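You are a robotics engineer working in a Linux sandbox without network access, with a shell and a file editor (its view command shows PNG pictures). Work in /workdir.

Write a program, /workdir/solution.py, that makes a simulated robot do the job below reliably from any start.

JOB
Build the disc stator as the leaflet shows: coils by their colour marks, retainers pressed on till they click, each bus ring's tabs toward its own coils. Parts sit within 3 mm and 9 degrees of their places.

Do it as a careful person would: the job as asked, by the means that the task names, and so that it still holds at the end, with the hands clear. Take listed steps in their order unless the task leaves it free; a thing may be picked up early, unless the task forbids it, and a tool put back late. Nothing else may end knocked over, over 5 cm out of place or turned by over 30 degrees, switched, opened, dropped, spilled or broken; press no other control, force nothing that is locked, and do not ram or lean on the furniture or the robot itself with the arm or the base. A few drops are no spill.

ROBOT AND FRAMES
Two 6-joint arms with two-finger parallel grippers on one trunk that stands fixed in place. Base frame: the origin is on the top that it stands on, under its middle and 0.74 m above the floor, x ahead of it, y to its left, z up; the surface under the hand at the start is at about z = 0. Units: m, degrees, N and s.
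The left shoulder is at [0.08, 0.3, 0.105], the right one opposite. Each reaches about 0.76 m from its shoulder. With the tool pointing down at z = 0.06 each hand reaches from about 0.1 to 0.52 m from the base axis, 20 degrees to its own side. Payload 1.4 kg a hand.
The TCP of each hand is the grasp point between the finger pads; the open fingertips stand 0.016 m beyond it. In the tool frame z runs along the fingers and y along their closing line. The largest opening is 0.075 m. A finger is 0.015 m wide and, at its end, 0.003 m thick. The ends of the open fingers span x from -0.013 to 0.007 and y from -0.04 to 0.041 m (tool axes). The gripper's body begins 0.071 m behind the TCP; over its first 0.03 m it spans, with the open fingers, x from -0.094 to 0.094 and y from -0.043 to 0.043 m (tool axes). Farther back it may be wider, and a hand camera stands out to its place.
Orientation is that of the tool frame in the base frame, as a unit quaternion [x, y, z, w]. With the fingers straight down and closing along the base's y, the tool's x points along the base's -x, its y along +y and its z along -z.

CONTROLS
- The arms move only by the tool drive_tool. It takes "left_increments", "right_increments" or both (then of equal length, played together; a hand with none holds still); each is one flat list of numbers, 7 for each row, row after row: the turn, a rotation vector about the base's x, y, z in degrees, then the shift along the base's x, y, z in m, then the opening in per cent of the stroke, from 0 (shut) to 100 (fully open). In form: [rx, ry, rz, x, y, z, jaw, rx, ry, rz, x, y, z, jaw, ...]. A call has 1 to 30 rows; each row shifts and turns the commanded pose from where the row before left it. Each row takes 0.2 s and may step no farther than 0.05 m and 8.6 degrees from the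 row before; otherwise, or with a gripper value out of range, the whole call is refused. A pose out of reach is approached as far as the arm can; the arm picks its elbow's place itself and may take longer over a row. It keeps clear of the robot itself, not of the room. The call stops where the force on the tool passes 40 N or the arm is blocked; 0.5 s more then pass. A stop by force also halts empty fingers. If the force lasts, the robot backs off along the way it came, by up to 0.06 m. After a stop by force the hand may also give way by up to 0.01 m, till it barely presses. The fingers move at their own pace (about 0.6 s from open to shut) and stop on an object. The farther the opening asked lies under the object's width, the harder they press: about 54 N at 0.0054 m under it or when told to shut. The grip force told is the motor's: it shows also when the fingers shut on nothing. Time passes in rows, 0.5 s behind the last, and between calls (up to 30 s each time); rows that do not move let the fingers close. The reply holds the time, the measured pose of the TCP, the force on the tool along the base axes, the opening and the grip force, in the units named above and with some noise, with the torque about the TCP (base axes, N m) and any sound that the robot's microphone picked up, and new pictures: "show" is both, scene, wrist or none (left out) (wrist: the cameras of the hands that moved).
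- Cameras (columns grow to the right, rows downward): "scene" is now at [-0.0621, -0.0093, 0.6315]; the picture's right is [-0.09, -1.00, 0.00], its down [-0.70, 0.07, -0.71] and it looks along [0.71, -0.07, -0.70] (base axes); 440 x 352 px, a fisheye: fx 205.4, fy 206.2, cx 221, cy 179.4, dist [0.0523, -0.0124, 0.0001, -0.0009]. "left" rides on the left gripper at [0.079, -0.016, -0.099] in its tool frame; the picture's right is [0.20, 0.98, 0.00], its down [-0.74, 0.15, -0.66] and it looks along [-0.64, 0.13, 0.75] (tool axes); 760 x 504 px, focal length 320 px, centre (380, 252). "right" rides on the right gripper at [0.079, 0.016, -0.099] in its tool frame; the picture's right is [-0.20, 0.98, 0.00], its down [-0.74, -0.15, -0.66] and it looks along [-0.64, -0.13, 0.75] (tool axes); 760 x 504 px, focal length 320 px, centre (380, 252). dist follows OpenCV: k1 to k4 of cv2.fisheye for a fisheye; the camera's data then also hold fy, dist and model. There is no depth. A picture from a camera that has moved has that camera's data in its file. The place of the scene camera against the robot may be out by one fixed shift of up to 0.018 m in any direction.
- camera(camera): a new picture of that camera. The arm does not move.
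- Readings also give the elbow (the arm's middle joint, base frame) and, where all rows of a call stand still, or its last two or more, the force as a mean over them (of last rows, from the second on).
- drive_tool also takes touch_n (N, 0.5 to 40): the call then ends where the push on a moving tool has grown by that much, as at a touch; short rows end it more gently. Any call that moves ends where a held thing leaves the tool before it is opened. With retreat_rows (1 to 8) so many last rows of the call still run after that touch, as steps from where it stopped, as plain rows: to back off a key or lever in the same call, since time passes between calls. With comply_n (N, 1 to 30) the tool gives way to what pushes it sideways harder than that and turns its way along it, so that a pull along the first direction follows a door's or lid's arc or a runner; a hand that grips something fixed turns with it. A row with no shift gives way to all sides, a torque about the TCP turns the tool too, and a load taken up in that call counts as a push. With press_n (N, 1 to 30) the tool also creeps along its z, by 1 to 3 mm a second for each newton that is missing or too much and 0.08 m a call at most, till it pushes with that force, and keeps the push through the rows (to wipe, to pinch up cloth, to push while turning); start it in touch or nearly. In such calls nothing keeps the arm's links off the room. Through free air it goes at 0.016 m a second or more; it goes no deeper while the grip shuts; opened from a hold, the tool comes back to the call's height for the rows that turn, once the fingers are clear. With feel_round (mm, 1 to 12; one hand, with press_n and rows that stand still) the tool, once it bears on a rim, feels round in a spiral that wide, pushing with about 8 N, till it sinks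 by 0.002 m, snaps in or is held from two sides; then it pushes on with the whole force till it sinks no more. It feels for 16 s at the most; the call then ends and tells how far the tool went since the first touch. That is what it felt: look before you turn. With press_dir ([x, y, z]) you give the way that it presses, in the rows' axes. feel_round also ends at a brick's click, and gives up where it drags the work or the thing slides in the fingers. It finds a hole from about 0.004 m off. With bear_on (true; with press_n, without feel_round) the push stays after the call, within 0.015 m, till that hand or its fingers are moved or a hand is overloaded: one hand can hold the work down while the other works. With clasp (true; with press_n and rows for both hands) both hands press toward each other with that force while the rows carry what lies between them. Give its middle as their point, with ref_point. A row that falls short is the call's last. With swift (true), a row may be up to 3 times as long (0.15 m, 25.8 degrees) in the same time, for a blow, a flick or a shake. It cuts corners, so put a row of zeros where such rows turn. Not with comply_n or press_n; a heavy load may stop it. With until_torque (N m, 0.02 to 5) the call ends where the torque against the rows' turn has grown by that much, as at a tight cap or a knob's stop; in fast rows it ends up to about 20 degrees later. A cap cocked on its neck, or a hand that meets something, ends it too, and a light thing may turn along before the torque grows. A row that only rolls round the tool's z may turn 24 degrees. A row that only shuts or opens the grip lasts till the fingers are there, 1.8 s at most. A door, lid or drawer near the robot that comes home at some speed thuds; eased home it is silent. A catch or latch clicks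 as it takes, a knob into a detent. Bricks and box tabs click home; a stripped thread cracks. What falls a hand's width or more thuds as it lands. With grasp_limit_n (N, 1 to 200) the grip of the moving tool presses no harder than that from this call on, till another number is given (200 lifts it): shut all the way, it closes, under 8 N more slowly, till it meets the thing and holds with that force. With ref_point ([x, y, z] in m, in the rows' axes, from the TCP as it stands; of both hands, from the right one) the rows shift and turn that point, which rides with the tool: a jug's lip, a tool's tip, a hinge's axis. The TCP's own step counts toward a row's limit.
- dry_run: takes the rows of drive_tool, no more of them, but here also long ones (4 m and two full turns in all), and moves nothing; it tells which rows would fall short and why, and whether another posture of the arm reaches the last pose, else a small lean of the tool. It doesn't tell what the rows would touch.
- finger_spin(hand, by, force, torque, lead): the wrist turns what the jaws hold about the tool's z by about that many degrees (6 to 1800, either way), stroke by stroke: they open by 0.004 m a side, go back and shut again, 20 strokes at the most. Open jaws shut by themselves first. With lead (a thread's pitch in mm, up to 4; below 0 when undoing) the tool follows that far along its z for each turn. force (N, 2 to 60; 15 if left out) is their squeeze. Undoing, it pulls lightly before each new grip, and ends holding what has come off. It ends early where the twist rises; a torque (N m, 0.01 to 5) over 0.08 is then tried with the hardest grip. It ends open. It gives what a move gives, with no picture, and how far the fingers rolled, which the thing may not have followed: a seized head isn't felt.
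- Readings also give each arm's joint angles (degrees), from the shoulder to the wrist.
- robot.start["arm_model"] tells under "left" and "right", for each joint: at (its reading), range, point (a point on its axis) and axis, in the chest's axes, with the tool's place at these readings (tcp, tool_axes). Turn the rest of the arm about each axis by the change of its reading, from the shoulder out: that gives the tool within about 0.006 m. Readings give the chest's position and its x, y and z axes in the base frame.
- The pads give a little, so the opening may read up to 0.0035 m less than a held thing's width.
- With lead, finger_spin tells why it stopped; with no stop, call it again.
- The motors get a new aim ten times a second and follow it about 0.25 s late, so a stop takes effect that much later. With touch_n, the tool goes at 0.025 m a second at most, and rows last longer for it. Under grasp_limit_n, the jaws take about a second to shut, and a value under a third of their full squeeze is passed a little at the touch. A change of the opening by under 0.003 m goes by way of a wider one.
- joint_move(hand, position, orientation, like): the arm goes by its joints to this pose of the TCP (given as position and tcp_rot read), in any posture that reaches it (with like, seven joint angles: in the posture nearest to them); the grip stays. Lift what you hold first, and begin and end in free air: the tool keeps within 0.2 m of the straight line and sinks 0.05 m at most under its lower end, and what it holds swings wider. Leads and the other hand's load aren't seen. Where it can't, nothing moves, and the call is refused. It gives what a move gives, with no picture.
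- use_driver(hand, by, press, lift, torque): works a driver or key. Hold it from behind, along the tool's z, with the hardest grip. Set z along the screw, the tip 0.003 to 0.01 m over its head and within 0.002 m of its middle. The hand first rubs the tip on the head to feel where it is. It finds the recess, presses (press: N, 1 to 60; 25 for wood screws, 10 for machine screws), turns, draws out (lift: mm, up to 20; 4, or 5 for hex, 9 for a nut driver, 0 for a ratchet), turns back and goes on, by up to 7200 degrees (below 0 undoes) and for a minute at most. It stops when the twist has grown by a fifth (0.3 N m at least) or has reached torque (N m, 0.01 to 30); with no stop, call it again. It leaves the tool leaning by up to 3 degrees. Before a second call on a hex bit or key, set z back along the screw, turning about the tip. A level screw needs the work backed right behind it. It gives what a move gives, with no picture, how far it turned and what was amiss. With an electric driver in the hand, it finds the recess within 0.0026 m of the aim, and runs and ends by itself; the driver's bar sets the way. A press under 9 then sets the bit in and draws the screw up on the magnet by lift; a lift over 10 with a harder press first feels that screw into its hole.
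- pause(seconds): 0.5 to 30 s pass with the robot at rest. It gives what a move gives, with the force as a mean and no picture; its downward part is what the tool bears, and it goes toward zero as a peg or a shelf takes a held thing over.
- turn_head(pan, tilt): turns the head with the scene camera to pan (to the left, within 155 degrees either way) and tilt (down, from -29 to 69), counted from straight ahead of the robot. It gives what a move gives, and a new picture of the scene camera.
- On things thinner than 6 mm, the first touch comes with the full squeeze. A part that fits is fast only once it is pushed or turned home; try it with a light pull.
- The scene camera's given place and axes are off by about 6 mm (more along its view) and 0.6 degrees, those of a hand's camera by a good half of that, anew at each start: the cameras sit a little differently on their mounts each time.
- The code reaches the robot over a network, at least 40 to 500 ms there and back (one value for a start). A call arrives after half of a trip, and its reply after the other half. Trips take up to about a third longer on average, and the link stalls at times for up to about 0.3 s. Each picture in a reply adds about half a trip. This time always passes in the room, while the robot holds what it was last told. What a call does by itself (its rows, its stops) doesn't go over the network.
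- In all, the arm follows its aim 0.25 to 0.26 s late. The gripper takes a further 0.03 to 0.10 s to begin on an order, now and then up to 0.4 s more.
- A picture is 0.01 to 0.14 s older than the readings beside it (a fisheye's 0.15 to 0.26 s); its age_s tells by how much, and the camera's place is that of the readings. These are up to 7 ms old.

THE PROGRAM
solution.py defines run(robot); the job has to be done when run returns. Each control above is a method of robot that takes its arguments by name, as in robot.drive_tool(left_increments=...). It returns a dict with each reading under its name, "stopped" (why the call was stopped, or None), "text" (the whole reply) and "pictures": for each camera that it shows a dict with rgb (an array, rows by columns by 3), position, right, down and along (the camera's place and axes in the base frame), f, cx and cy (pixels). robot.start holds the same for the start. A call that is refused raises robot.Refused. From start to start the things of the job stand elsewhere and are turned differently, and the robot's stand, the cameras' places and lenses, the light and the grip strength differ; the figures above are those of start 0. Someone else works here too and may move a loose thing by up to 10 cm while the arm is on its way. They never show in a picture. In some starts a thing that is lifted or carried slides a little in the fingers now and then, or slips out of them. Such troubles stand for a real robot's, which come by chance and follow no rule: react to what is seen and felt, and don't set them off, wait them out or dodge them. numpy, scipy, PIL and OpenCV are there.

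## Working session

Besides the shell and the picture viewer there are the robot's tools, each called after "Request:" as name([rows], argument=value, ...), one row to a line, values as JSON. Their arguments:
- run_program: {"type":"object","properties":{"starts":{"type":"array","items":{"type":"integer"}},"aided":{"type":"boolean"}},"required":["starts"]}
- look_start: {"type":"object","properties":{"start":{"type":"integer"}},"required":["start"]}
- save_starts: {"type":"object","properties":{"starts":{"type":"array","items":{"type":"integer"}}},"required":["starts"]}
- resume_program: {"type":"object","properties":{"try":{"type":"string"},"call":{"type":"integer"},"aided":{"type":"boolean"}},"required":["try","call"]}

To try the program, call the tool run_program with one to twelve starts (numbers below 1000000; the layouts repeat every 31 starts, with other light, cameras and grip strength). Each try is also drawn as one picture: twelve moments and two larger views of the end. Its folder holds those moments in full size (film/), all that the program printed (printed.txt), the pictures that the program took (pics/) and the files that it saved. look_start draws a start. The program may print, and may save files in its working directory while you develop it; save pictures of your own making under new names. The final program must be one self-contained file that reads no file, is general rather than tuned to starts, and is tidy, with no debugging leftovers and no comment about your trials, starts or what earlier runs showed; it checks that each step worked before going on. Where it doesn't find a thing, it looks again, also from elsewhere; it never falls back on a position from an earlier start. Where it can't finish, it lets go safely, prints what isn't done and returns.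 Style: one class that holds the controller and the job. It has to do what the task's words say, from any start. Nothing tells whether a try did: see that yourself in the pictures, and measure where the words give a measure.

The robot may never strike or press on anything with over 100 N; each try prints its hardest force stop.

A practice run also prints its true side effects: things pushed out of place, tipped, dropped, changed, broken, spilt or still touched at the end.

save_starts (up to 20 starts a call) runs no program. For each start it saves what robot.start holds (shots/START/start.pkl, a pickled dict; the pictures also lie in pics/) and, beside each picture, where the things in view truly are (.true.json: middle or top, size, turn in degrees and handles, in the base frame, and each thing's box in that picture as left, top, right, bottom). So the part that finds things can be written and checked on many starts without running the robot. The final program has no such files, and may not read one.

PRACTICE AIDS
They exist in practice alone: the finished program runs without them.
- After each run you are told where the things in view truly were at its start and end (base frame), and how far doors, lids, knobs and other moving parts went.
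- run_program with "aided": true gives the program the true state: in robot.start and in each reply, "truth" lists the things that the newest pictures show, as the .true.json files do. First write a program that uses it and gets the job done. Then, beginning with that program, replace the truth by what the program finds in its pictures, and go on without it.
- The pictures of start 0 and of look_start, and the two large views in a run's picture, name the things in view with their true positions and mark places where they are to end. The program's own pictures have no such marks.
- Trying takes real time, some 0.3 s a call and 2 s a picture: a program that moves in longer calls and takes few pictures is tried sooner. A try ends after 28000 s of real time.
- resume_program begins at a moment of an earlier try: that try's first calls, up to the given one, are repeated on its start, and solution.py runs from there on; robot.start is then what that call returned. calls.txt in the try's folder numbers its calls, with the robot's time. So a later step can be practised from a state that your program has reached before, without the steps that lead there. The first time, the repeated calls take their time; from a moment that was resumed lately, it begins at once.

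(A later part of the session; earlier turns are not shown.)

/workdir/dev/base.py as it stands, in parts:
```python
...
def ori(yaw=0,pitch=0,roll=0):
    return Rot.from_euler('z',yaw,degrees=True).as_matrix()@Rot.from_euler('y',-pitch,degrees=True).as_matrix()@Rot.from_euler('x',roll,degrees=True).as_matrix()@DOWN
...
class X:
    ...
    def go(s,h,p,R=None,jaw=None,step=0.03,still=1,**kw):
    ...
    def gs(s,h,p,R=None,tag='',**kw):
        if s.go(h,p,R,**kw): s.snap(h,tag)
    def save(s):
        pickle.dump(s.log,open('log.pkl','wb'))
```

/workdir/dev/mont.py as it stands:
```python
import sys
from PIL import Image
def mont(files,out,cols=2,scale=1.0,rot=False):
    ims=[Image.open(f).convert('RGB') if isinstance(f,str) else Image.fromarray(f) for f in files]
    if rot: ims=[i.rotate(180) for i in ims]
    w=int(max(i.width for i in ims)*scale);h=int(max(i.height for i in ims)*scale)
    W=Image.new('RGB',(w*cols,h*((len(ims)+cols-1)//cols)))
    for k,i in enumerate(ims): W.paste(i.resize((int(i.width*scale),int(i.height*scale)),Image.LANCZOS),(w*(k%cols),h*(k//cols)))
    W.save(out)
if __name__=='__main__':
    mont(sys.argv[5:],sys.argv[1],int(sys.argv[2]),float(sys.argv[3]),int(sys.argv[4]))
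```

Request:
run_program(starts=[0], aided=true)

```text
start 0: the program ran to its end; ended at 127 s after 108 calls; force stops 0; side effects: none; picture: runs/005_start0/film.png
truly, at the start (base frame, m): red coil middle [0.279, 0.255, 0.016], turned -112.0 degrees; blue coil middle [0.295, 0.453, 0.016], turned -147.0 degrees; blue coil middle [0.404, 0.217, 0.016], turned -14.0 degrees; red coil middle [0.487, 0.355, 0.016], turned -97.0 degrees; yellow coil middle [0.399, 0.371, 0.016], turned -2.0 degrees; red bus ring middle [0.536, -0.26, 0.004], turned 101.0 degrees; yellow bus ring middle [0.337, -0.374, 0.004], turned 71.0 degrees; blue bus ring middle [0.193, -0.174, 0.004], turned -128.0 degrees; coil retainer middle [0.187, 0.02, 0.006], turned 146.0 degrees; coil retainer middle [0.394, -0.1, 0.006], turned -157.0 degrees; coil retainer middle [0.26, -0.099, 0.006], turned 152.0 degrees; coil retainer middle [0.383, -0.152, 0.006], turned -175.0 degrees; coil retainer middle [0.491, -0.116, 0.006], turned -172.0 degrees; coil retainer middle [0.312, -0.204, 0.006], turned -123.0 degrees; stator yoke middle [0.32, 0.08, 0.034], turned -90.0 degrees; leaflet middle [0.648, 0.08, 0.133], turned -86.0 degrees
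truly, at the end (base frame, m): red coil middle [0.279, 0.255, 0.016], turned -112.0 degrees; yellow coil middle [0.148, 0.343, 0.016], turned 110.0 degrees; blue coil middle [0.295, 0.453, 0.016], turned -147.0 degrees; blue coil middle [0.404, 0.217, 0.016], turned -14.0 degrees; red coil middle [0.487, 0.355, 0.016], turned -97.0 degrees; yellow coil middle [0.399, 0.371, 0.016], turned -2.0 degrees; red bus ring middle [0.536, -0.26, 0.004], turned 101.0 degrees; yellow bus ring middle [0.337, -0.374, 0.004], turned 71.0 degrees; blue bus ring middle [0.193, -0.174, 0.004], turned -128.0 degrees; coil retainer middle [0.187, 0.02, 0.006], turned 146.0 degrees; coil retainer middle [0.394, -0.1, 0.006], turned -157.0 degrees; coil retainer middle [0.26, -0.099, 0.006], turned 152.0 degrees; coil retainer middle [0.383, -0.152, 0.006], turned -175.0 degrees; coil retainer middle [0.312, -0.204, 0.006], turned -123.0 degrees; stator yoke middle [0.32, 0.08, 0.034], turned -90.0 degrees; leaflet middle [0.648, 0.08, 0.133], turned -86.0 degrees
 [0.259  0.2896 0.06  ] err mm [0.4 0.5 3.3] rot err [-0.03 -0.51  0.1 ] F [-0.3, -0.5, 0.1] w 0.0749 None
left t 90.5 cmd [0.279 0.255 0.058] err mm [-1.5  1.1  3.7] rot err [-0.07  0.09  0.18] F [-0.1, -0.2, -0.5] w 0.0749 None
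left t 92.1 cmd [0.2859 0.2944 0.06  ] err mm [1.8 0.9 4.7] rot err [-0.01 -0.16  0.18] F [0.3, 0.1, -0.1] w 0.0749 None
left t 95.2 cmd [0.3 0.3 0.1] err mm [-0.5  0.8  1.5] rot err [ 0.05 -0.25 -0.38] F [-1.6, 0.2, -0.2] w 0.0749 None
left t 97.0 cmd [0.3  0.35 0.1 ] err mm [0.4 2.6 2.3] rot err [ 0.23 -0.23 -0.34] F [0.3, 0.5, -0.1] w 0.0749 None
right t 98.7 cmd [ 0.337 -0.374  0.04 ] err mm [-2.8 -0.7  1.3] rot err [-0.23  0.   -0.34] F [0.1, -0.6, -0.8] w 0.0748 None
right t 101.3 cmd [ 0.337 -0.374  0.04 ] err mm [-0.7  1.   0.2] rot err [0.15 0.31 0.46] F [-0.4, -0.6, -0.2] w 0.0748 None
right t 103.9 cmd [ 0.337 -0.374  0.04 ] err mm [-0.6  1.2  0.2] rot err [0.09 0.07 0.34] F [1.6, 0.2, 0.3] w 0.0748 None
right t 107.0 cmd [ 0.337 -0.374  0.04 ] err mm [0.9 1.  0.5] rot err [-0.06 -0.22 -0.38] F [-0.3, 0.3, 0.6] w 0.0748 None
right t 110.2 cmd [ 0.337 -0.374  0.04 ] err mm [0.  0.4 0.5] rot err [ 0.17  0.46 -0.31] F [2.0, -0.4, 0.2] w 0.0748 None
right t 112.8 cmd [ 0.337 -0.374  0.04 ] err mm [0.2 0.6 0.5] rot err [ 0.07  0.09 -0.18] F [0.7, -0.6, 0.4] w 0.0748 None
right t 115.8 cmd [ 0.33 -0.3   0.08] err mm [ 0.6 -1.3  0. ] rot err [ 0.34 -0.38  0.16] F [0.8, -0.3, 0.4] w 0.0748 None
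right t 117.6 cmd [ 0.312 -0.204  0.04 ] err mm [ 0.8 -0.9  1.6] rot err [ 0.14  0.21 -0.25] F [-0.5, -0.1, -0.1] w 0.0748 None
right t 120.4 cmd [ 0.312 -0.204  0.04 ] err mm [ 0.3  0.3 -0.3] rot err [0.23 0.11 0.46] F [-1.4, -0.2, -0.3] w 0.0748 None
right t 123.3 cmd [ 0.312 -0.204  0.04 ] err mm [-1.1  0.5  0.2] rot err [0.17 0.3  0.57] F [1.5, 0.3, 1.2] w 0.0748 None
right t 127.1 cmd [ 0.3 -0.1  0.1] err mm [-0.3  1.2  0.7] rot err [ 0.19 -0.18 -0.27] F [1.6, 0.8, 0.5] w 0.0748 None
SKIP right [0.30467911 0.06714425 0.1       ] 5 6 [53. 48. 43. 89. 90. 13.] -1.3642660472236445
SKIP right [0.32 0.06 0.1 ] 6 7 [ 55.  48.  41.  90.  90. -27.] -2.0641251310374655
SKIP right [0.33532089 0.06714425 0.1       ] 12 13 [ 58.  46.  46.  88.  90. -74.] -0.14715325131998122
SKIP right [0.32 0.06 0.1 ] 6 7 [ 55.  48.  41.  90.  90. -27.] -2.0641251310374655
SKIP right [0.30267949 0.07       0.1       ] 5 6 [53. 47. 44. 89. 90. 21.] -1.034741167763146
SKIP right [0.30267949 0.09       0.1       ] 8 9 [51. 44. 49. 87. 90. 73.] 1.2886963670772356
```

```bash
cd /workdir; cat > dev/leaf.py <<'E'
import pickle,numpy as np
from mont import mont
L=pickle.load(open('../runs/005_start0/log.pkl','rb'))
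print([(i,l['tag']) for i,l in enumerate(L)])
mont([l['pictures'][l['cam']]['rgb'] for l in L if l['tag']=='leaf'],'../view/a.png',3,0.7,True)
E
cd dev; python3 leaf.py; grep -c SKIP ../runs/005_start0/printed.txt; head -c 2500 ../runs/005_start0/printed.txt
```

```text
[(0, 'leaf'), (1, 'leaf'), (2, 'leaf'), (3, 'leaf'), (4, 'leaf'), (5, 'leaf'), (6, 'leaf'), (7, 'leaf'), (8, 'leaf'), (9, 'leaf'), (10, 'yoke'), (11, 'yoke'), (12, 'yoke'), (13, 'yoke'), (14, 'yoke'), (15, 'yoke'), (16, 'yoke'), (17, 'yoke'), (18, 'yoke'), (19, 'yoke'), (20, 'yoke'), (21, 'yoke'), (22, 'yoke'), (23, 'yoke'), (24, 'yoke'), (25, 'yoke'), (26, 'yoke'), (27, 'yoke'), (28, 'yoke'), (29, 'yoke'), (30, 'coil'), (31, 'coil'), (32, 'coil'), (33, 'coil'), (34, 'coil'), (35, 'coil'), (36, 'coil'), (37, 'coil'), (38, 'coil'), (39, 'coil'), (40, 'ring'), (41, 'ring'), (42, 'ring'), (43, 'ring'), (44, 'ring'), (45, 'ring'), (46, 'ret'), (47, 'ret'), (48, 'ret')]
7
right t 1.8 cmd [ 0.4  -0.15  0.15] err mm [-1.2 -1.6  0. ] rot err [0.07 0.3  0.25] F [1.9, 0.4, 1.1] w 0.0748 None
right t 4.3 cmd [0.52 0.   0.26] err mm [-1.9 -1.3 -0.3] rot err [-0.1   0.58 -0.1 ] F [-1.4, -1.9, -0.9] w 0.0748 None
right t 6.0 cmd [ 0.55 -0.03  0.3 ] err mm [-1.4  0.   0.1] rot err [ 0.15 -0.17 -0.4 ] F [-1.9, -0.8, -1.2] w 0.0748 None
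SKIP right [0.55 0.06 0.3 ] 3 3 [ 43.  49.  17.  53. 120.  15.] -99
right t 8.3 cmd [0.5  0.06 0.22] err mm [-2.2  0.5 -0.6] rot err [0.13 0.1  0.37] F [0.4, 0.0, 0.3] w 0.0748 None
right t 10.1 cmd [ 0.5  -0.02  0.22] err mm [ 0.1 -1.8 -2. ] rot err [-0.2   0.23 -0.16] F [1.5, 0.7, 0.9] w 0.0748 None
right t 11.8 cmd [ 0.49 -0.02  0.16] err mm [-0.4 -0.1  2.1] rot err [0.13 0.11 0.  ] F [0.4, 0.0, 0.7] w 0.0748 None
right t 14.6 cmd [ 0.4  -0.15  0.15] err mm [0.7 0.8 1.4] rot err [ 0.13 -0.15 -0.09] F [0.2, -0.3, -0.2] w 0.0748 None
right t 16.8 cmd [ 0.35 -0.3   0.12] err mm [0.8 1.3 0.2] rot err [-0.11 -0.34 -0.34] F [0.2, -0.2, 0.6] w 0.0748 None
left t 18.3 cmd [0.4  0.22 0.15] err mm [ 0.6 -0.7 -1.6] rot err [ 0.15  0.19 -0.21] F [0.5, -0.3, 0.6] w 0.0749 None
left t 20.6 cmd [0.52 0.18 0.28] err mm [-3.7  2.8  0.3] rot err [-0.12  0.6   0.23] F [-0.1, -0.3, -0.2] w 0.0749 None
left t 22.2 cmd [0.55 0.2  0.3 ] err mm [-0.8  0.9  2.5] rot err [ 0.03 -0.34  0.52] F [-1.5, 0.3, -0.6] w 0.0749 None
left t 24.0 cmd [0.51 0.2  0.23] err mm [-0.1  1.2  0.5] rot err [0.02 0.34 0.02] F [0.5, 0.4, -0.4] w 0.0749 None
left t 25.8 cmd [0.51 0.12 0.23] err mm [-4.2  1.8 -4.1] rot err [ 0.48  0.46 -0.37] F [-0.9, 1.7, -0.1] w 0.0749 None
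left t 27.8 cmd [0.49 0.17 0.16] err mm [-0.1  0.8 -0.6] rot err [0.02 0.42 0.56] F [1.5, -0.4, -1.0] w 0.0749 None
left t 30.8 cmd [0.4  0.2  0.14] err mm [0.7 0.8 1.1] rot err [ 0.25 -0.44 -0.21] F [-0.5, 0.6, -0.8] w 0.0749 None
left t 32.7 cmd [0.32 0.08 0.1 ] err mm [-0.5  2.3 -0.3] rot err [ 0.34 -0.34 -0.23] F [0.1, 0.8, 0.2] w 0.0749 None
left t 34.3 cmd [0.27 0.08 0.09] err mm [-1.5  2.4 -1.1] rot err [ 0.46  0.23 -0.23] F [0.1, -1.2, 0.5] w 0.0749 None
left t 36.3 cmd [0.32 0.08 0.1 ] err mm [ 0.3 -0.2 -0.2] rot err [ 0.05 -0.25  0.34] F [-1.3, 0.1, -0.9] w 0.0749 None
left t 38.0 cmd [0.2767 0.105  0.09  ] err mm [0.6 0.7 1.1] rot err [ 0.28  0.16 -0.13] F [0.8, -1.1, -0.5] w 0.0749 None
left t 40.0 cmd [0.32 0.08 0.1 ] err mm [ 0.5 -0.6  1.2] rot err [ 0.04 -0.16  0.25] F [1.7, -0.9, 0.3] w 0.0749 None
left t 41.6 cmd [0.295  0.1233 0.09  ] err mm [-0.6  1.6  2.1] 
```

View /workdir/view/a.png

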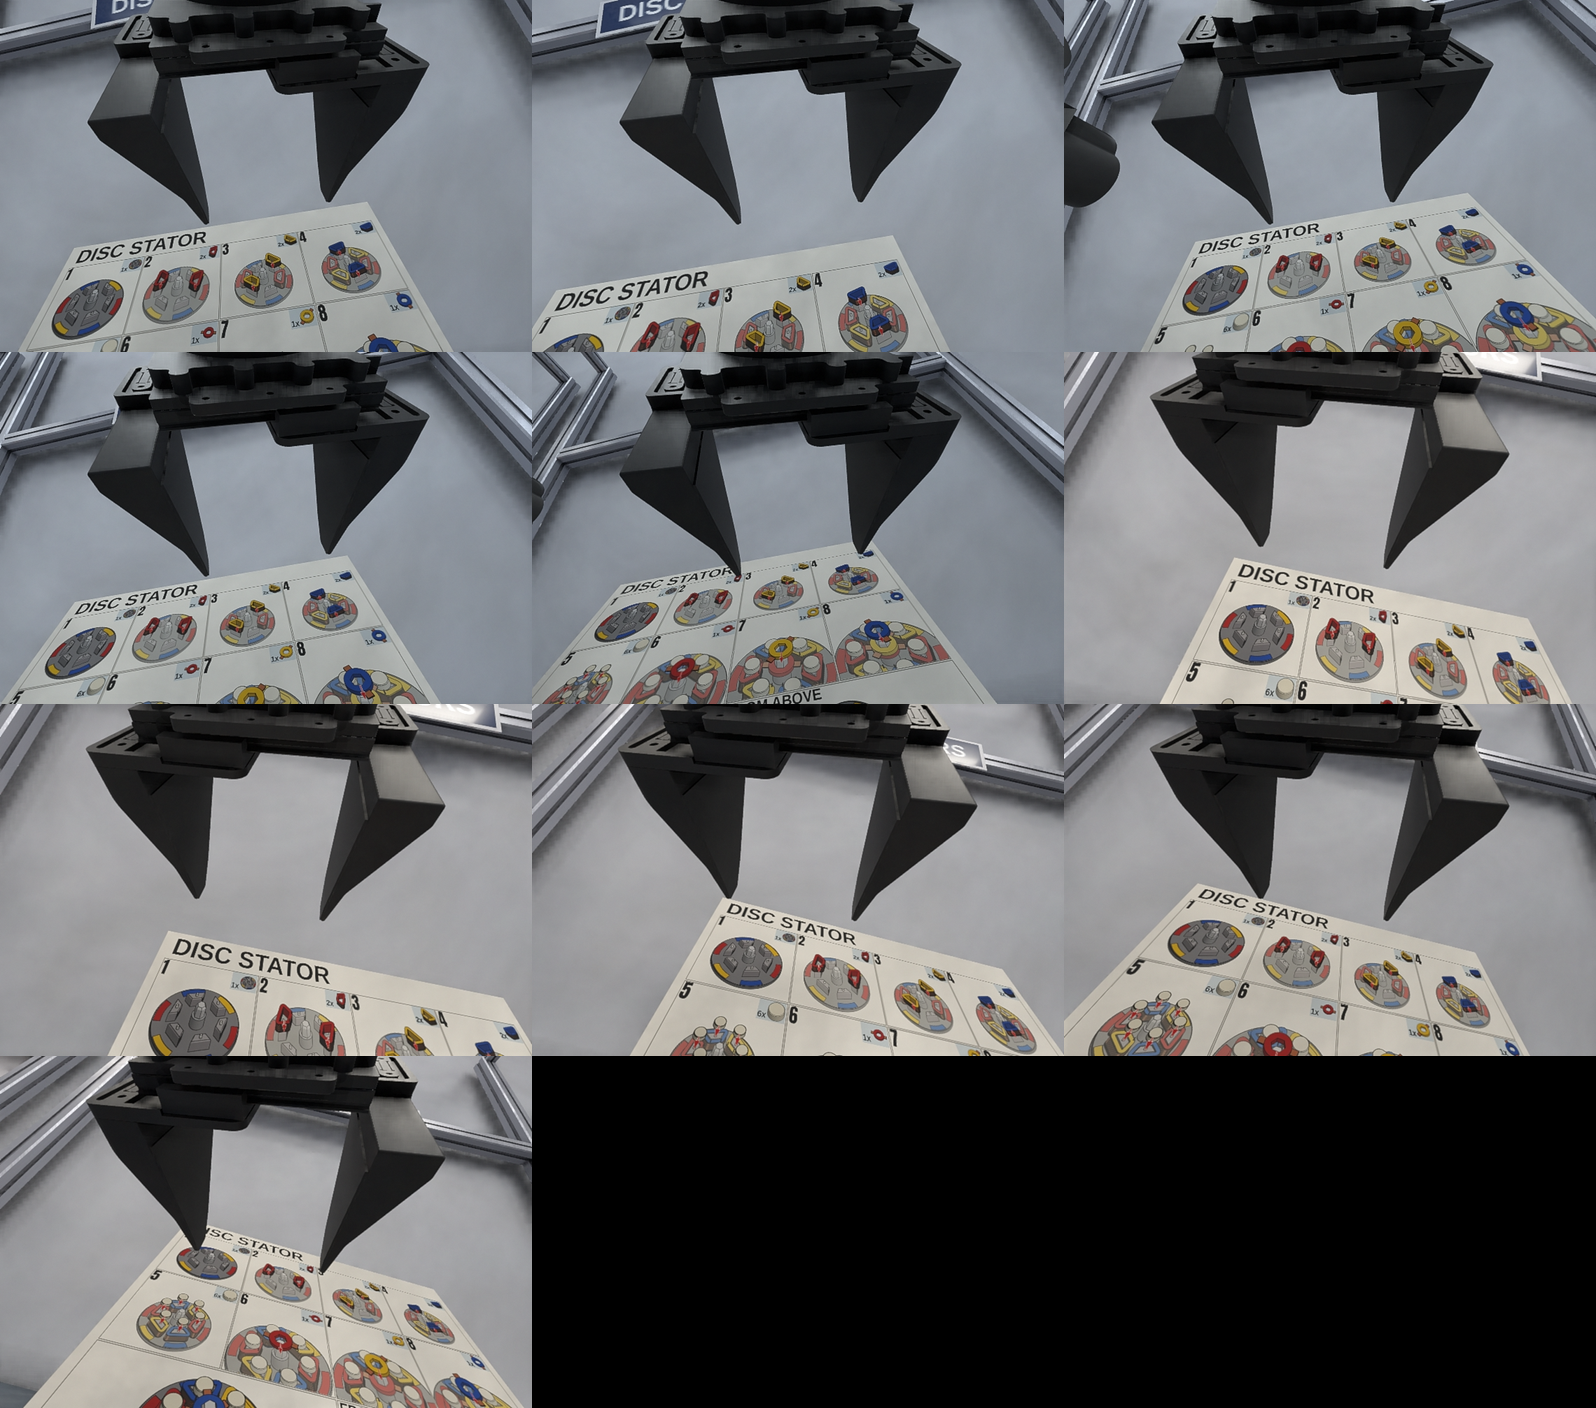

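```bash
cd /workdir; cat dev/base.py > solution.py; cat >> solution.py <<'E'
def run(robot):
    x=X(robot)
    x.go('left',[0.40,0.22,0.14],ori(0,15))
    for p,R in [([0.52,0.20,0.17],ori(-10,35)),([0.55,0.20,0.15],ori(-10,35)),([0.53,0.12,0.17],ori(-10,38)),([0.51,0.17,0.08],ori(-10,35)),([0.50,0.17,0.05],ori(-10,40)),([0.49,0.05,0.08],ori(-10,40))]:
        x.gs('left',p,R,'leaf')
    x.go('left',[0.40,0.2,0.14],ori(0,10))
    x.go('left',[0.35,0.35,0.14],ori(0,10))
    x.go('right',[0.40,-0.15,0.14],ori(0,15))
    for p,R in [([0.53,-0.02,0.17],ori(10,40)),([0.51,0.0,0.08],ori(10,40)),([0.50,0.0,0.05],ori(10,45))]:
        x.gs('right',p,R,'leaf')
    x.go('right',[0.40,-0.15,0.14],ori(0,15))
    x.save()
E
```

```text
(no output)
```

Request:
run_program(starts=[0])

```text
start 0: the program ran to its end; ended at 28 s after 23 calls; force stops 0; side effects: none; picture: runs/006_start0/film.png
truly, at the start (base frame, m): red coil middle [0.279, 0.255, 0.016], turned -112.0 degrees; blue coil middle [0.295, 0.453, 0.016], turned -147.0 degrees; blue coil middle [0.404, 0.217, 0.016], turned -14.0 degrees; red coil middle [0.487, 0.355, 0.016], turned -97.0 degrees; yellow coil middle [0.399, 0.371, 0.016], turned -2.0 degrees; red bus ring middle [0.536, -0.26, 0.004], turned 101.0 degrees; yellow bus ring middle [0.337, -0.374, 0.004], turned 71.0 degrees; blue bus ring middle [0.193, -0.174, 0.004], turned -128.0 degrees; coil retainer middle [0.187, 0.02, 0.006], turned 146.0 degrees; coil retainer middle [0.394, -0.1, 0.006], turned -157.0 degrees; coil retainer middle [0.26, -0.099, 0.006], turned 152.0 degrees; coil retainer middle [0.383, -0.152, 0.006], turned -175.0 degrees; coil retainer middle [0.491, -0.116, 0.006], turned -172.0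 degrees; coil retainer middle [0.312, -0.204, 0.006], turned -123.0 degrees; stator yoke middle [0.32, 0.08, 0.034], turned -90.0 degrees; leaflet middle [0.648, 0.08, 0.133], turned -86.0 degrees
truly, at the end (base frame, m): red coil middle [0.279, 0.255, 0.016], turned -112.0 degrees; yellow coil middle [0.148, 0.343, 0.016], turned 110.0 degrees; blue coil middle [0.295, 0.453, 0.016], turned -147.0 degrees; blue coil middle [0.404, 0.217, 0.016], turned -14.0 degrees; red coil middle [0.487, 0.355, 0.016], turned -97.0 degrees; yellow coil middle [0.399, 0.371, 0.016], turned -2.0 degrees; red bus ring middle [0.536, -0.26, 0.004], turned 101.0 degrees; yellow bus ring middle [0.337, -0.374, 0.004], turned 71.0 degrees; blue bus ring middle [0.193, -0.174, 0.004], turned -128.0 degrees; coil retainer middle [0.187, 0.02, 0.006], turned 146.0 degrees; coil retainer middle [0.394, -0.1, 0.006], turned -157.0 degrees; coil retainer middle [0.26, -0.099, 0.006], turned 152.0 degrees; coil retainer middle [0.383, -0.152, 0.006], turned -175.0 degrees; coil retainer middle [0.491, -0.116, 0.006], turned -172.0 degrees; coil retainer middle [0.312, -0.204, 0.006], turned -123.0 degrees; stator yoke middle [0.32, 0.08, 0.034], turned -90.0 degrees
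left t 1.4 cmd [0.4  0.22 0.14] err mm [-2.  -0.2 -0.3] rot err [ 0.01  0.41 -0.11] F [1.1, 0.5, -0.8] w 0.0749 None
left t 3.4 cmd [0.52 0.2  0.17] err mm [-1.7  0.4  0.9] rot err [0.24 0.4  0.2 ] F [-1.4, -0.7, -0.8] w 0.0749 None
left t 5.1 cmd [0.55 0.2  0.15] err mm [-3.   0.5 -1.3] rot err [0.24 0.4  0.2 ] F [-1.6, 0.3, 0.0] w 0.0749 None
left t 6.9 cmd [0.53 0.12 0.17] err mm [-0.8  0.1 -1.6] rot err [-0.15  0.05 -0.12] F [-1.3, 0.7, -1.0] w 0.0749 None
left t 8.9 cmd [0.51 0.17 0.08] err mm [ 0.9 -0.2 -2.3] rot err [0.44 0.16 0.27] F [1.0, -0.6, 1.0] w 0.0749 None
left t 10.6 cmd [0.5  0.17 0.05] err mm [-0.7  0.3 -1.7] rot err [0.14 0.57 0.02] F [1.2, -1.6, 0.0] w 0.0749 None
left t 12.8 cmd [0.49 0.05 0.08] err mm [-0.9 -2.1  2.6] rot err [-0.17 -0.17 -0.32] F [-1.5, 0.5, -0.9] w 0.0749 None
left t 15.5 cmd [0.4  0.2  0.14] err mm [1.4 1.7 0.8] rot err [ 0.31 -0.21  0.37] F [-0.8, -0.7, -1.2] w 0.0749 None
left t 17.6 cmd [0.35 0.35 0.14] err mm [ 1.   0.8 -2.7] rot err [0.43 0.24 0.38] F [1.3, 0.4, 0.9] w 0.0749 None
right t 19.5 cmd [ 0.4  -0.15  0.14] err mm [-4.   0.5  1.6] rot err [0.28 0.41 0.5 ] F [0.2, -0.1, -1.2] w 0.0748 None
right t 21.8 cmd [ 0.53 -0.02  0.17] err mm [-5.3  3.2  1.2] rot err [ 0.36  0.36 -0.33] F [-3.0, -2.5, -1.2] w 0.0748 None
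right t 23.8 cmd [0.51 0.   0.08] err mm [0.4 0.4 1. ] rot err [-0.1   0.43  0.24] F [2.0, 0.1, 0.7] w 0.0748 None
right t 25.5 cmd [0.5  0.   0.05] err mm [-2.2  1.1 -2. ] rot err [-0.09  0.41  0.03] F [1.2, 1.2, -0.1] w 0.0748 None
right t 28.1 cmd [ 0.4  -0.15  0.14] err mm [ 0.1  0.6 -1.8] rot err [-0.2  -0.06 -0.26] F [0.4, 0.3, -1.1] w 0.0748 None
```

```bash
cd /workdir/dev; python3 - <<'E'
import pickle,numpy as np,glob
from mont import mont
L=pickle.load(open(sorted(glob.glob('../runs/*/log.pkl'))[-1],'rb'))
I=[l['pictures'][l['cam']]['rgb'] for l in L if l['tag']=='leaf']
print(len(I))
mont([I[i] for i in (1,2,4,6,7,8) if i<len(I)],'../view/a.png',2,1,True)
E
```

```text
9
```

View /workdir/view/a.png

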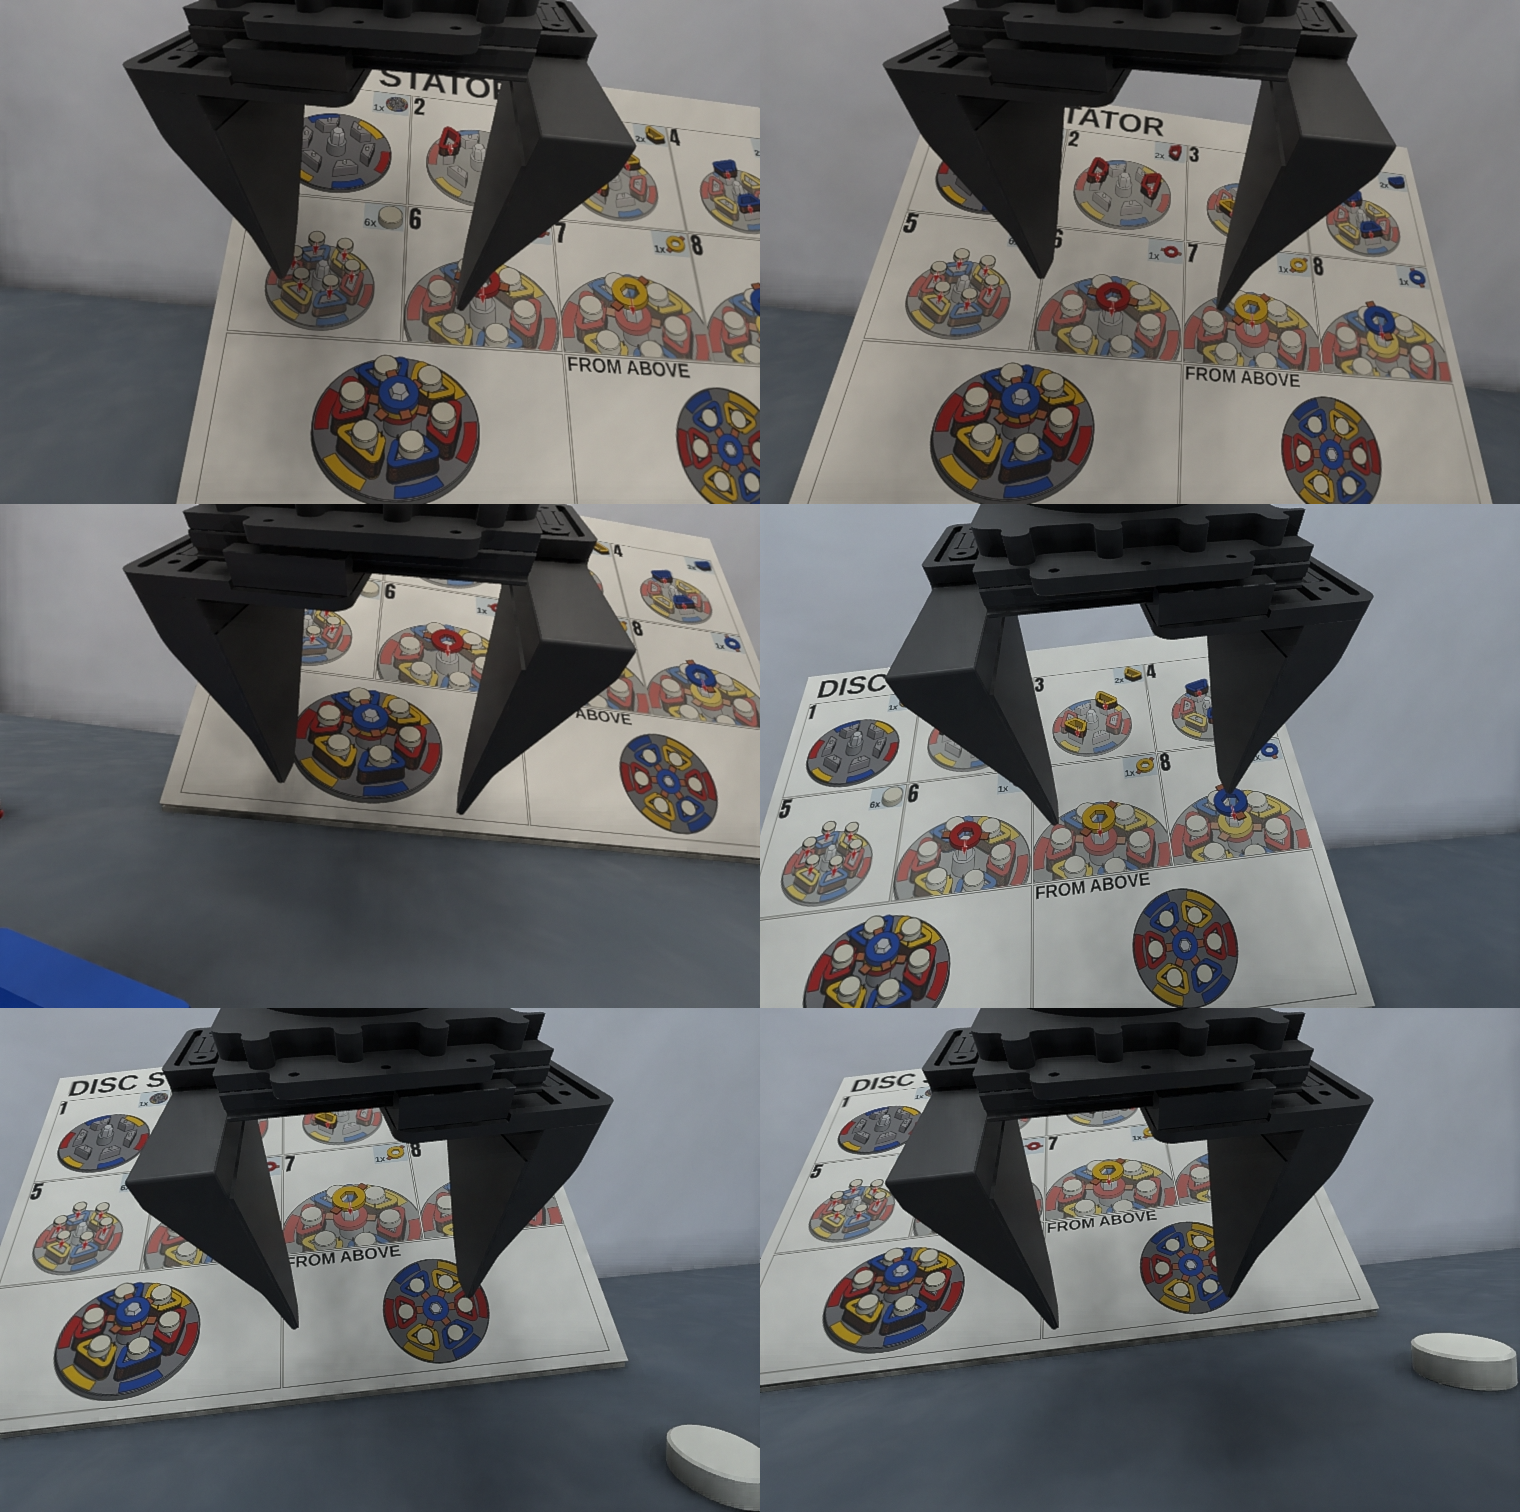

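```bash
cd /workdir/dev; python3 - <<'E'
import pickle,numpy as np,glob
from mont import mont
from PIL import Image
L=pickle.load(open('../runs/005_start0/log.pkl','rb'))
im=lambda i:np.ascontiguousarray(L[i]['pictures'][L[i]['cam']]['rgb'][::-1,::-1])
mont([im(11)[200:504,190:600]],'../view/a.png',1,3.4)
mont([im(i)[280:504,230:530] for i in (30,32,36,38)]+[im(40)[280:504,230:530],im(46)[280:504,230:530]],'../view/b.png',2,2.4)
E
```

```text
(no output)
```

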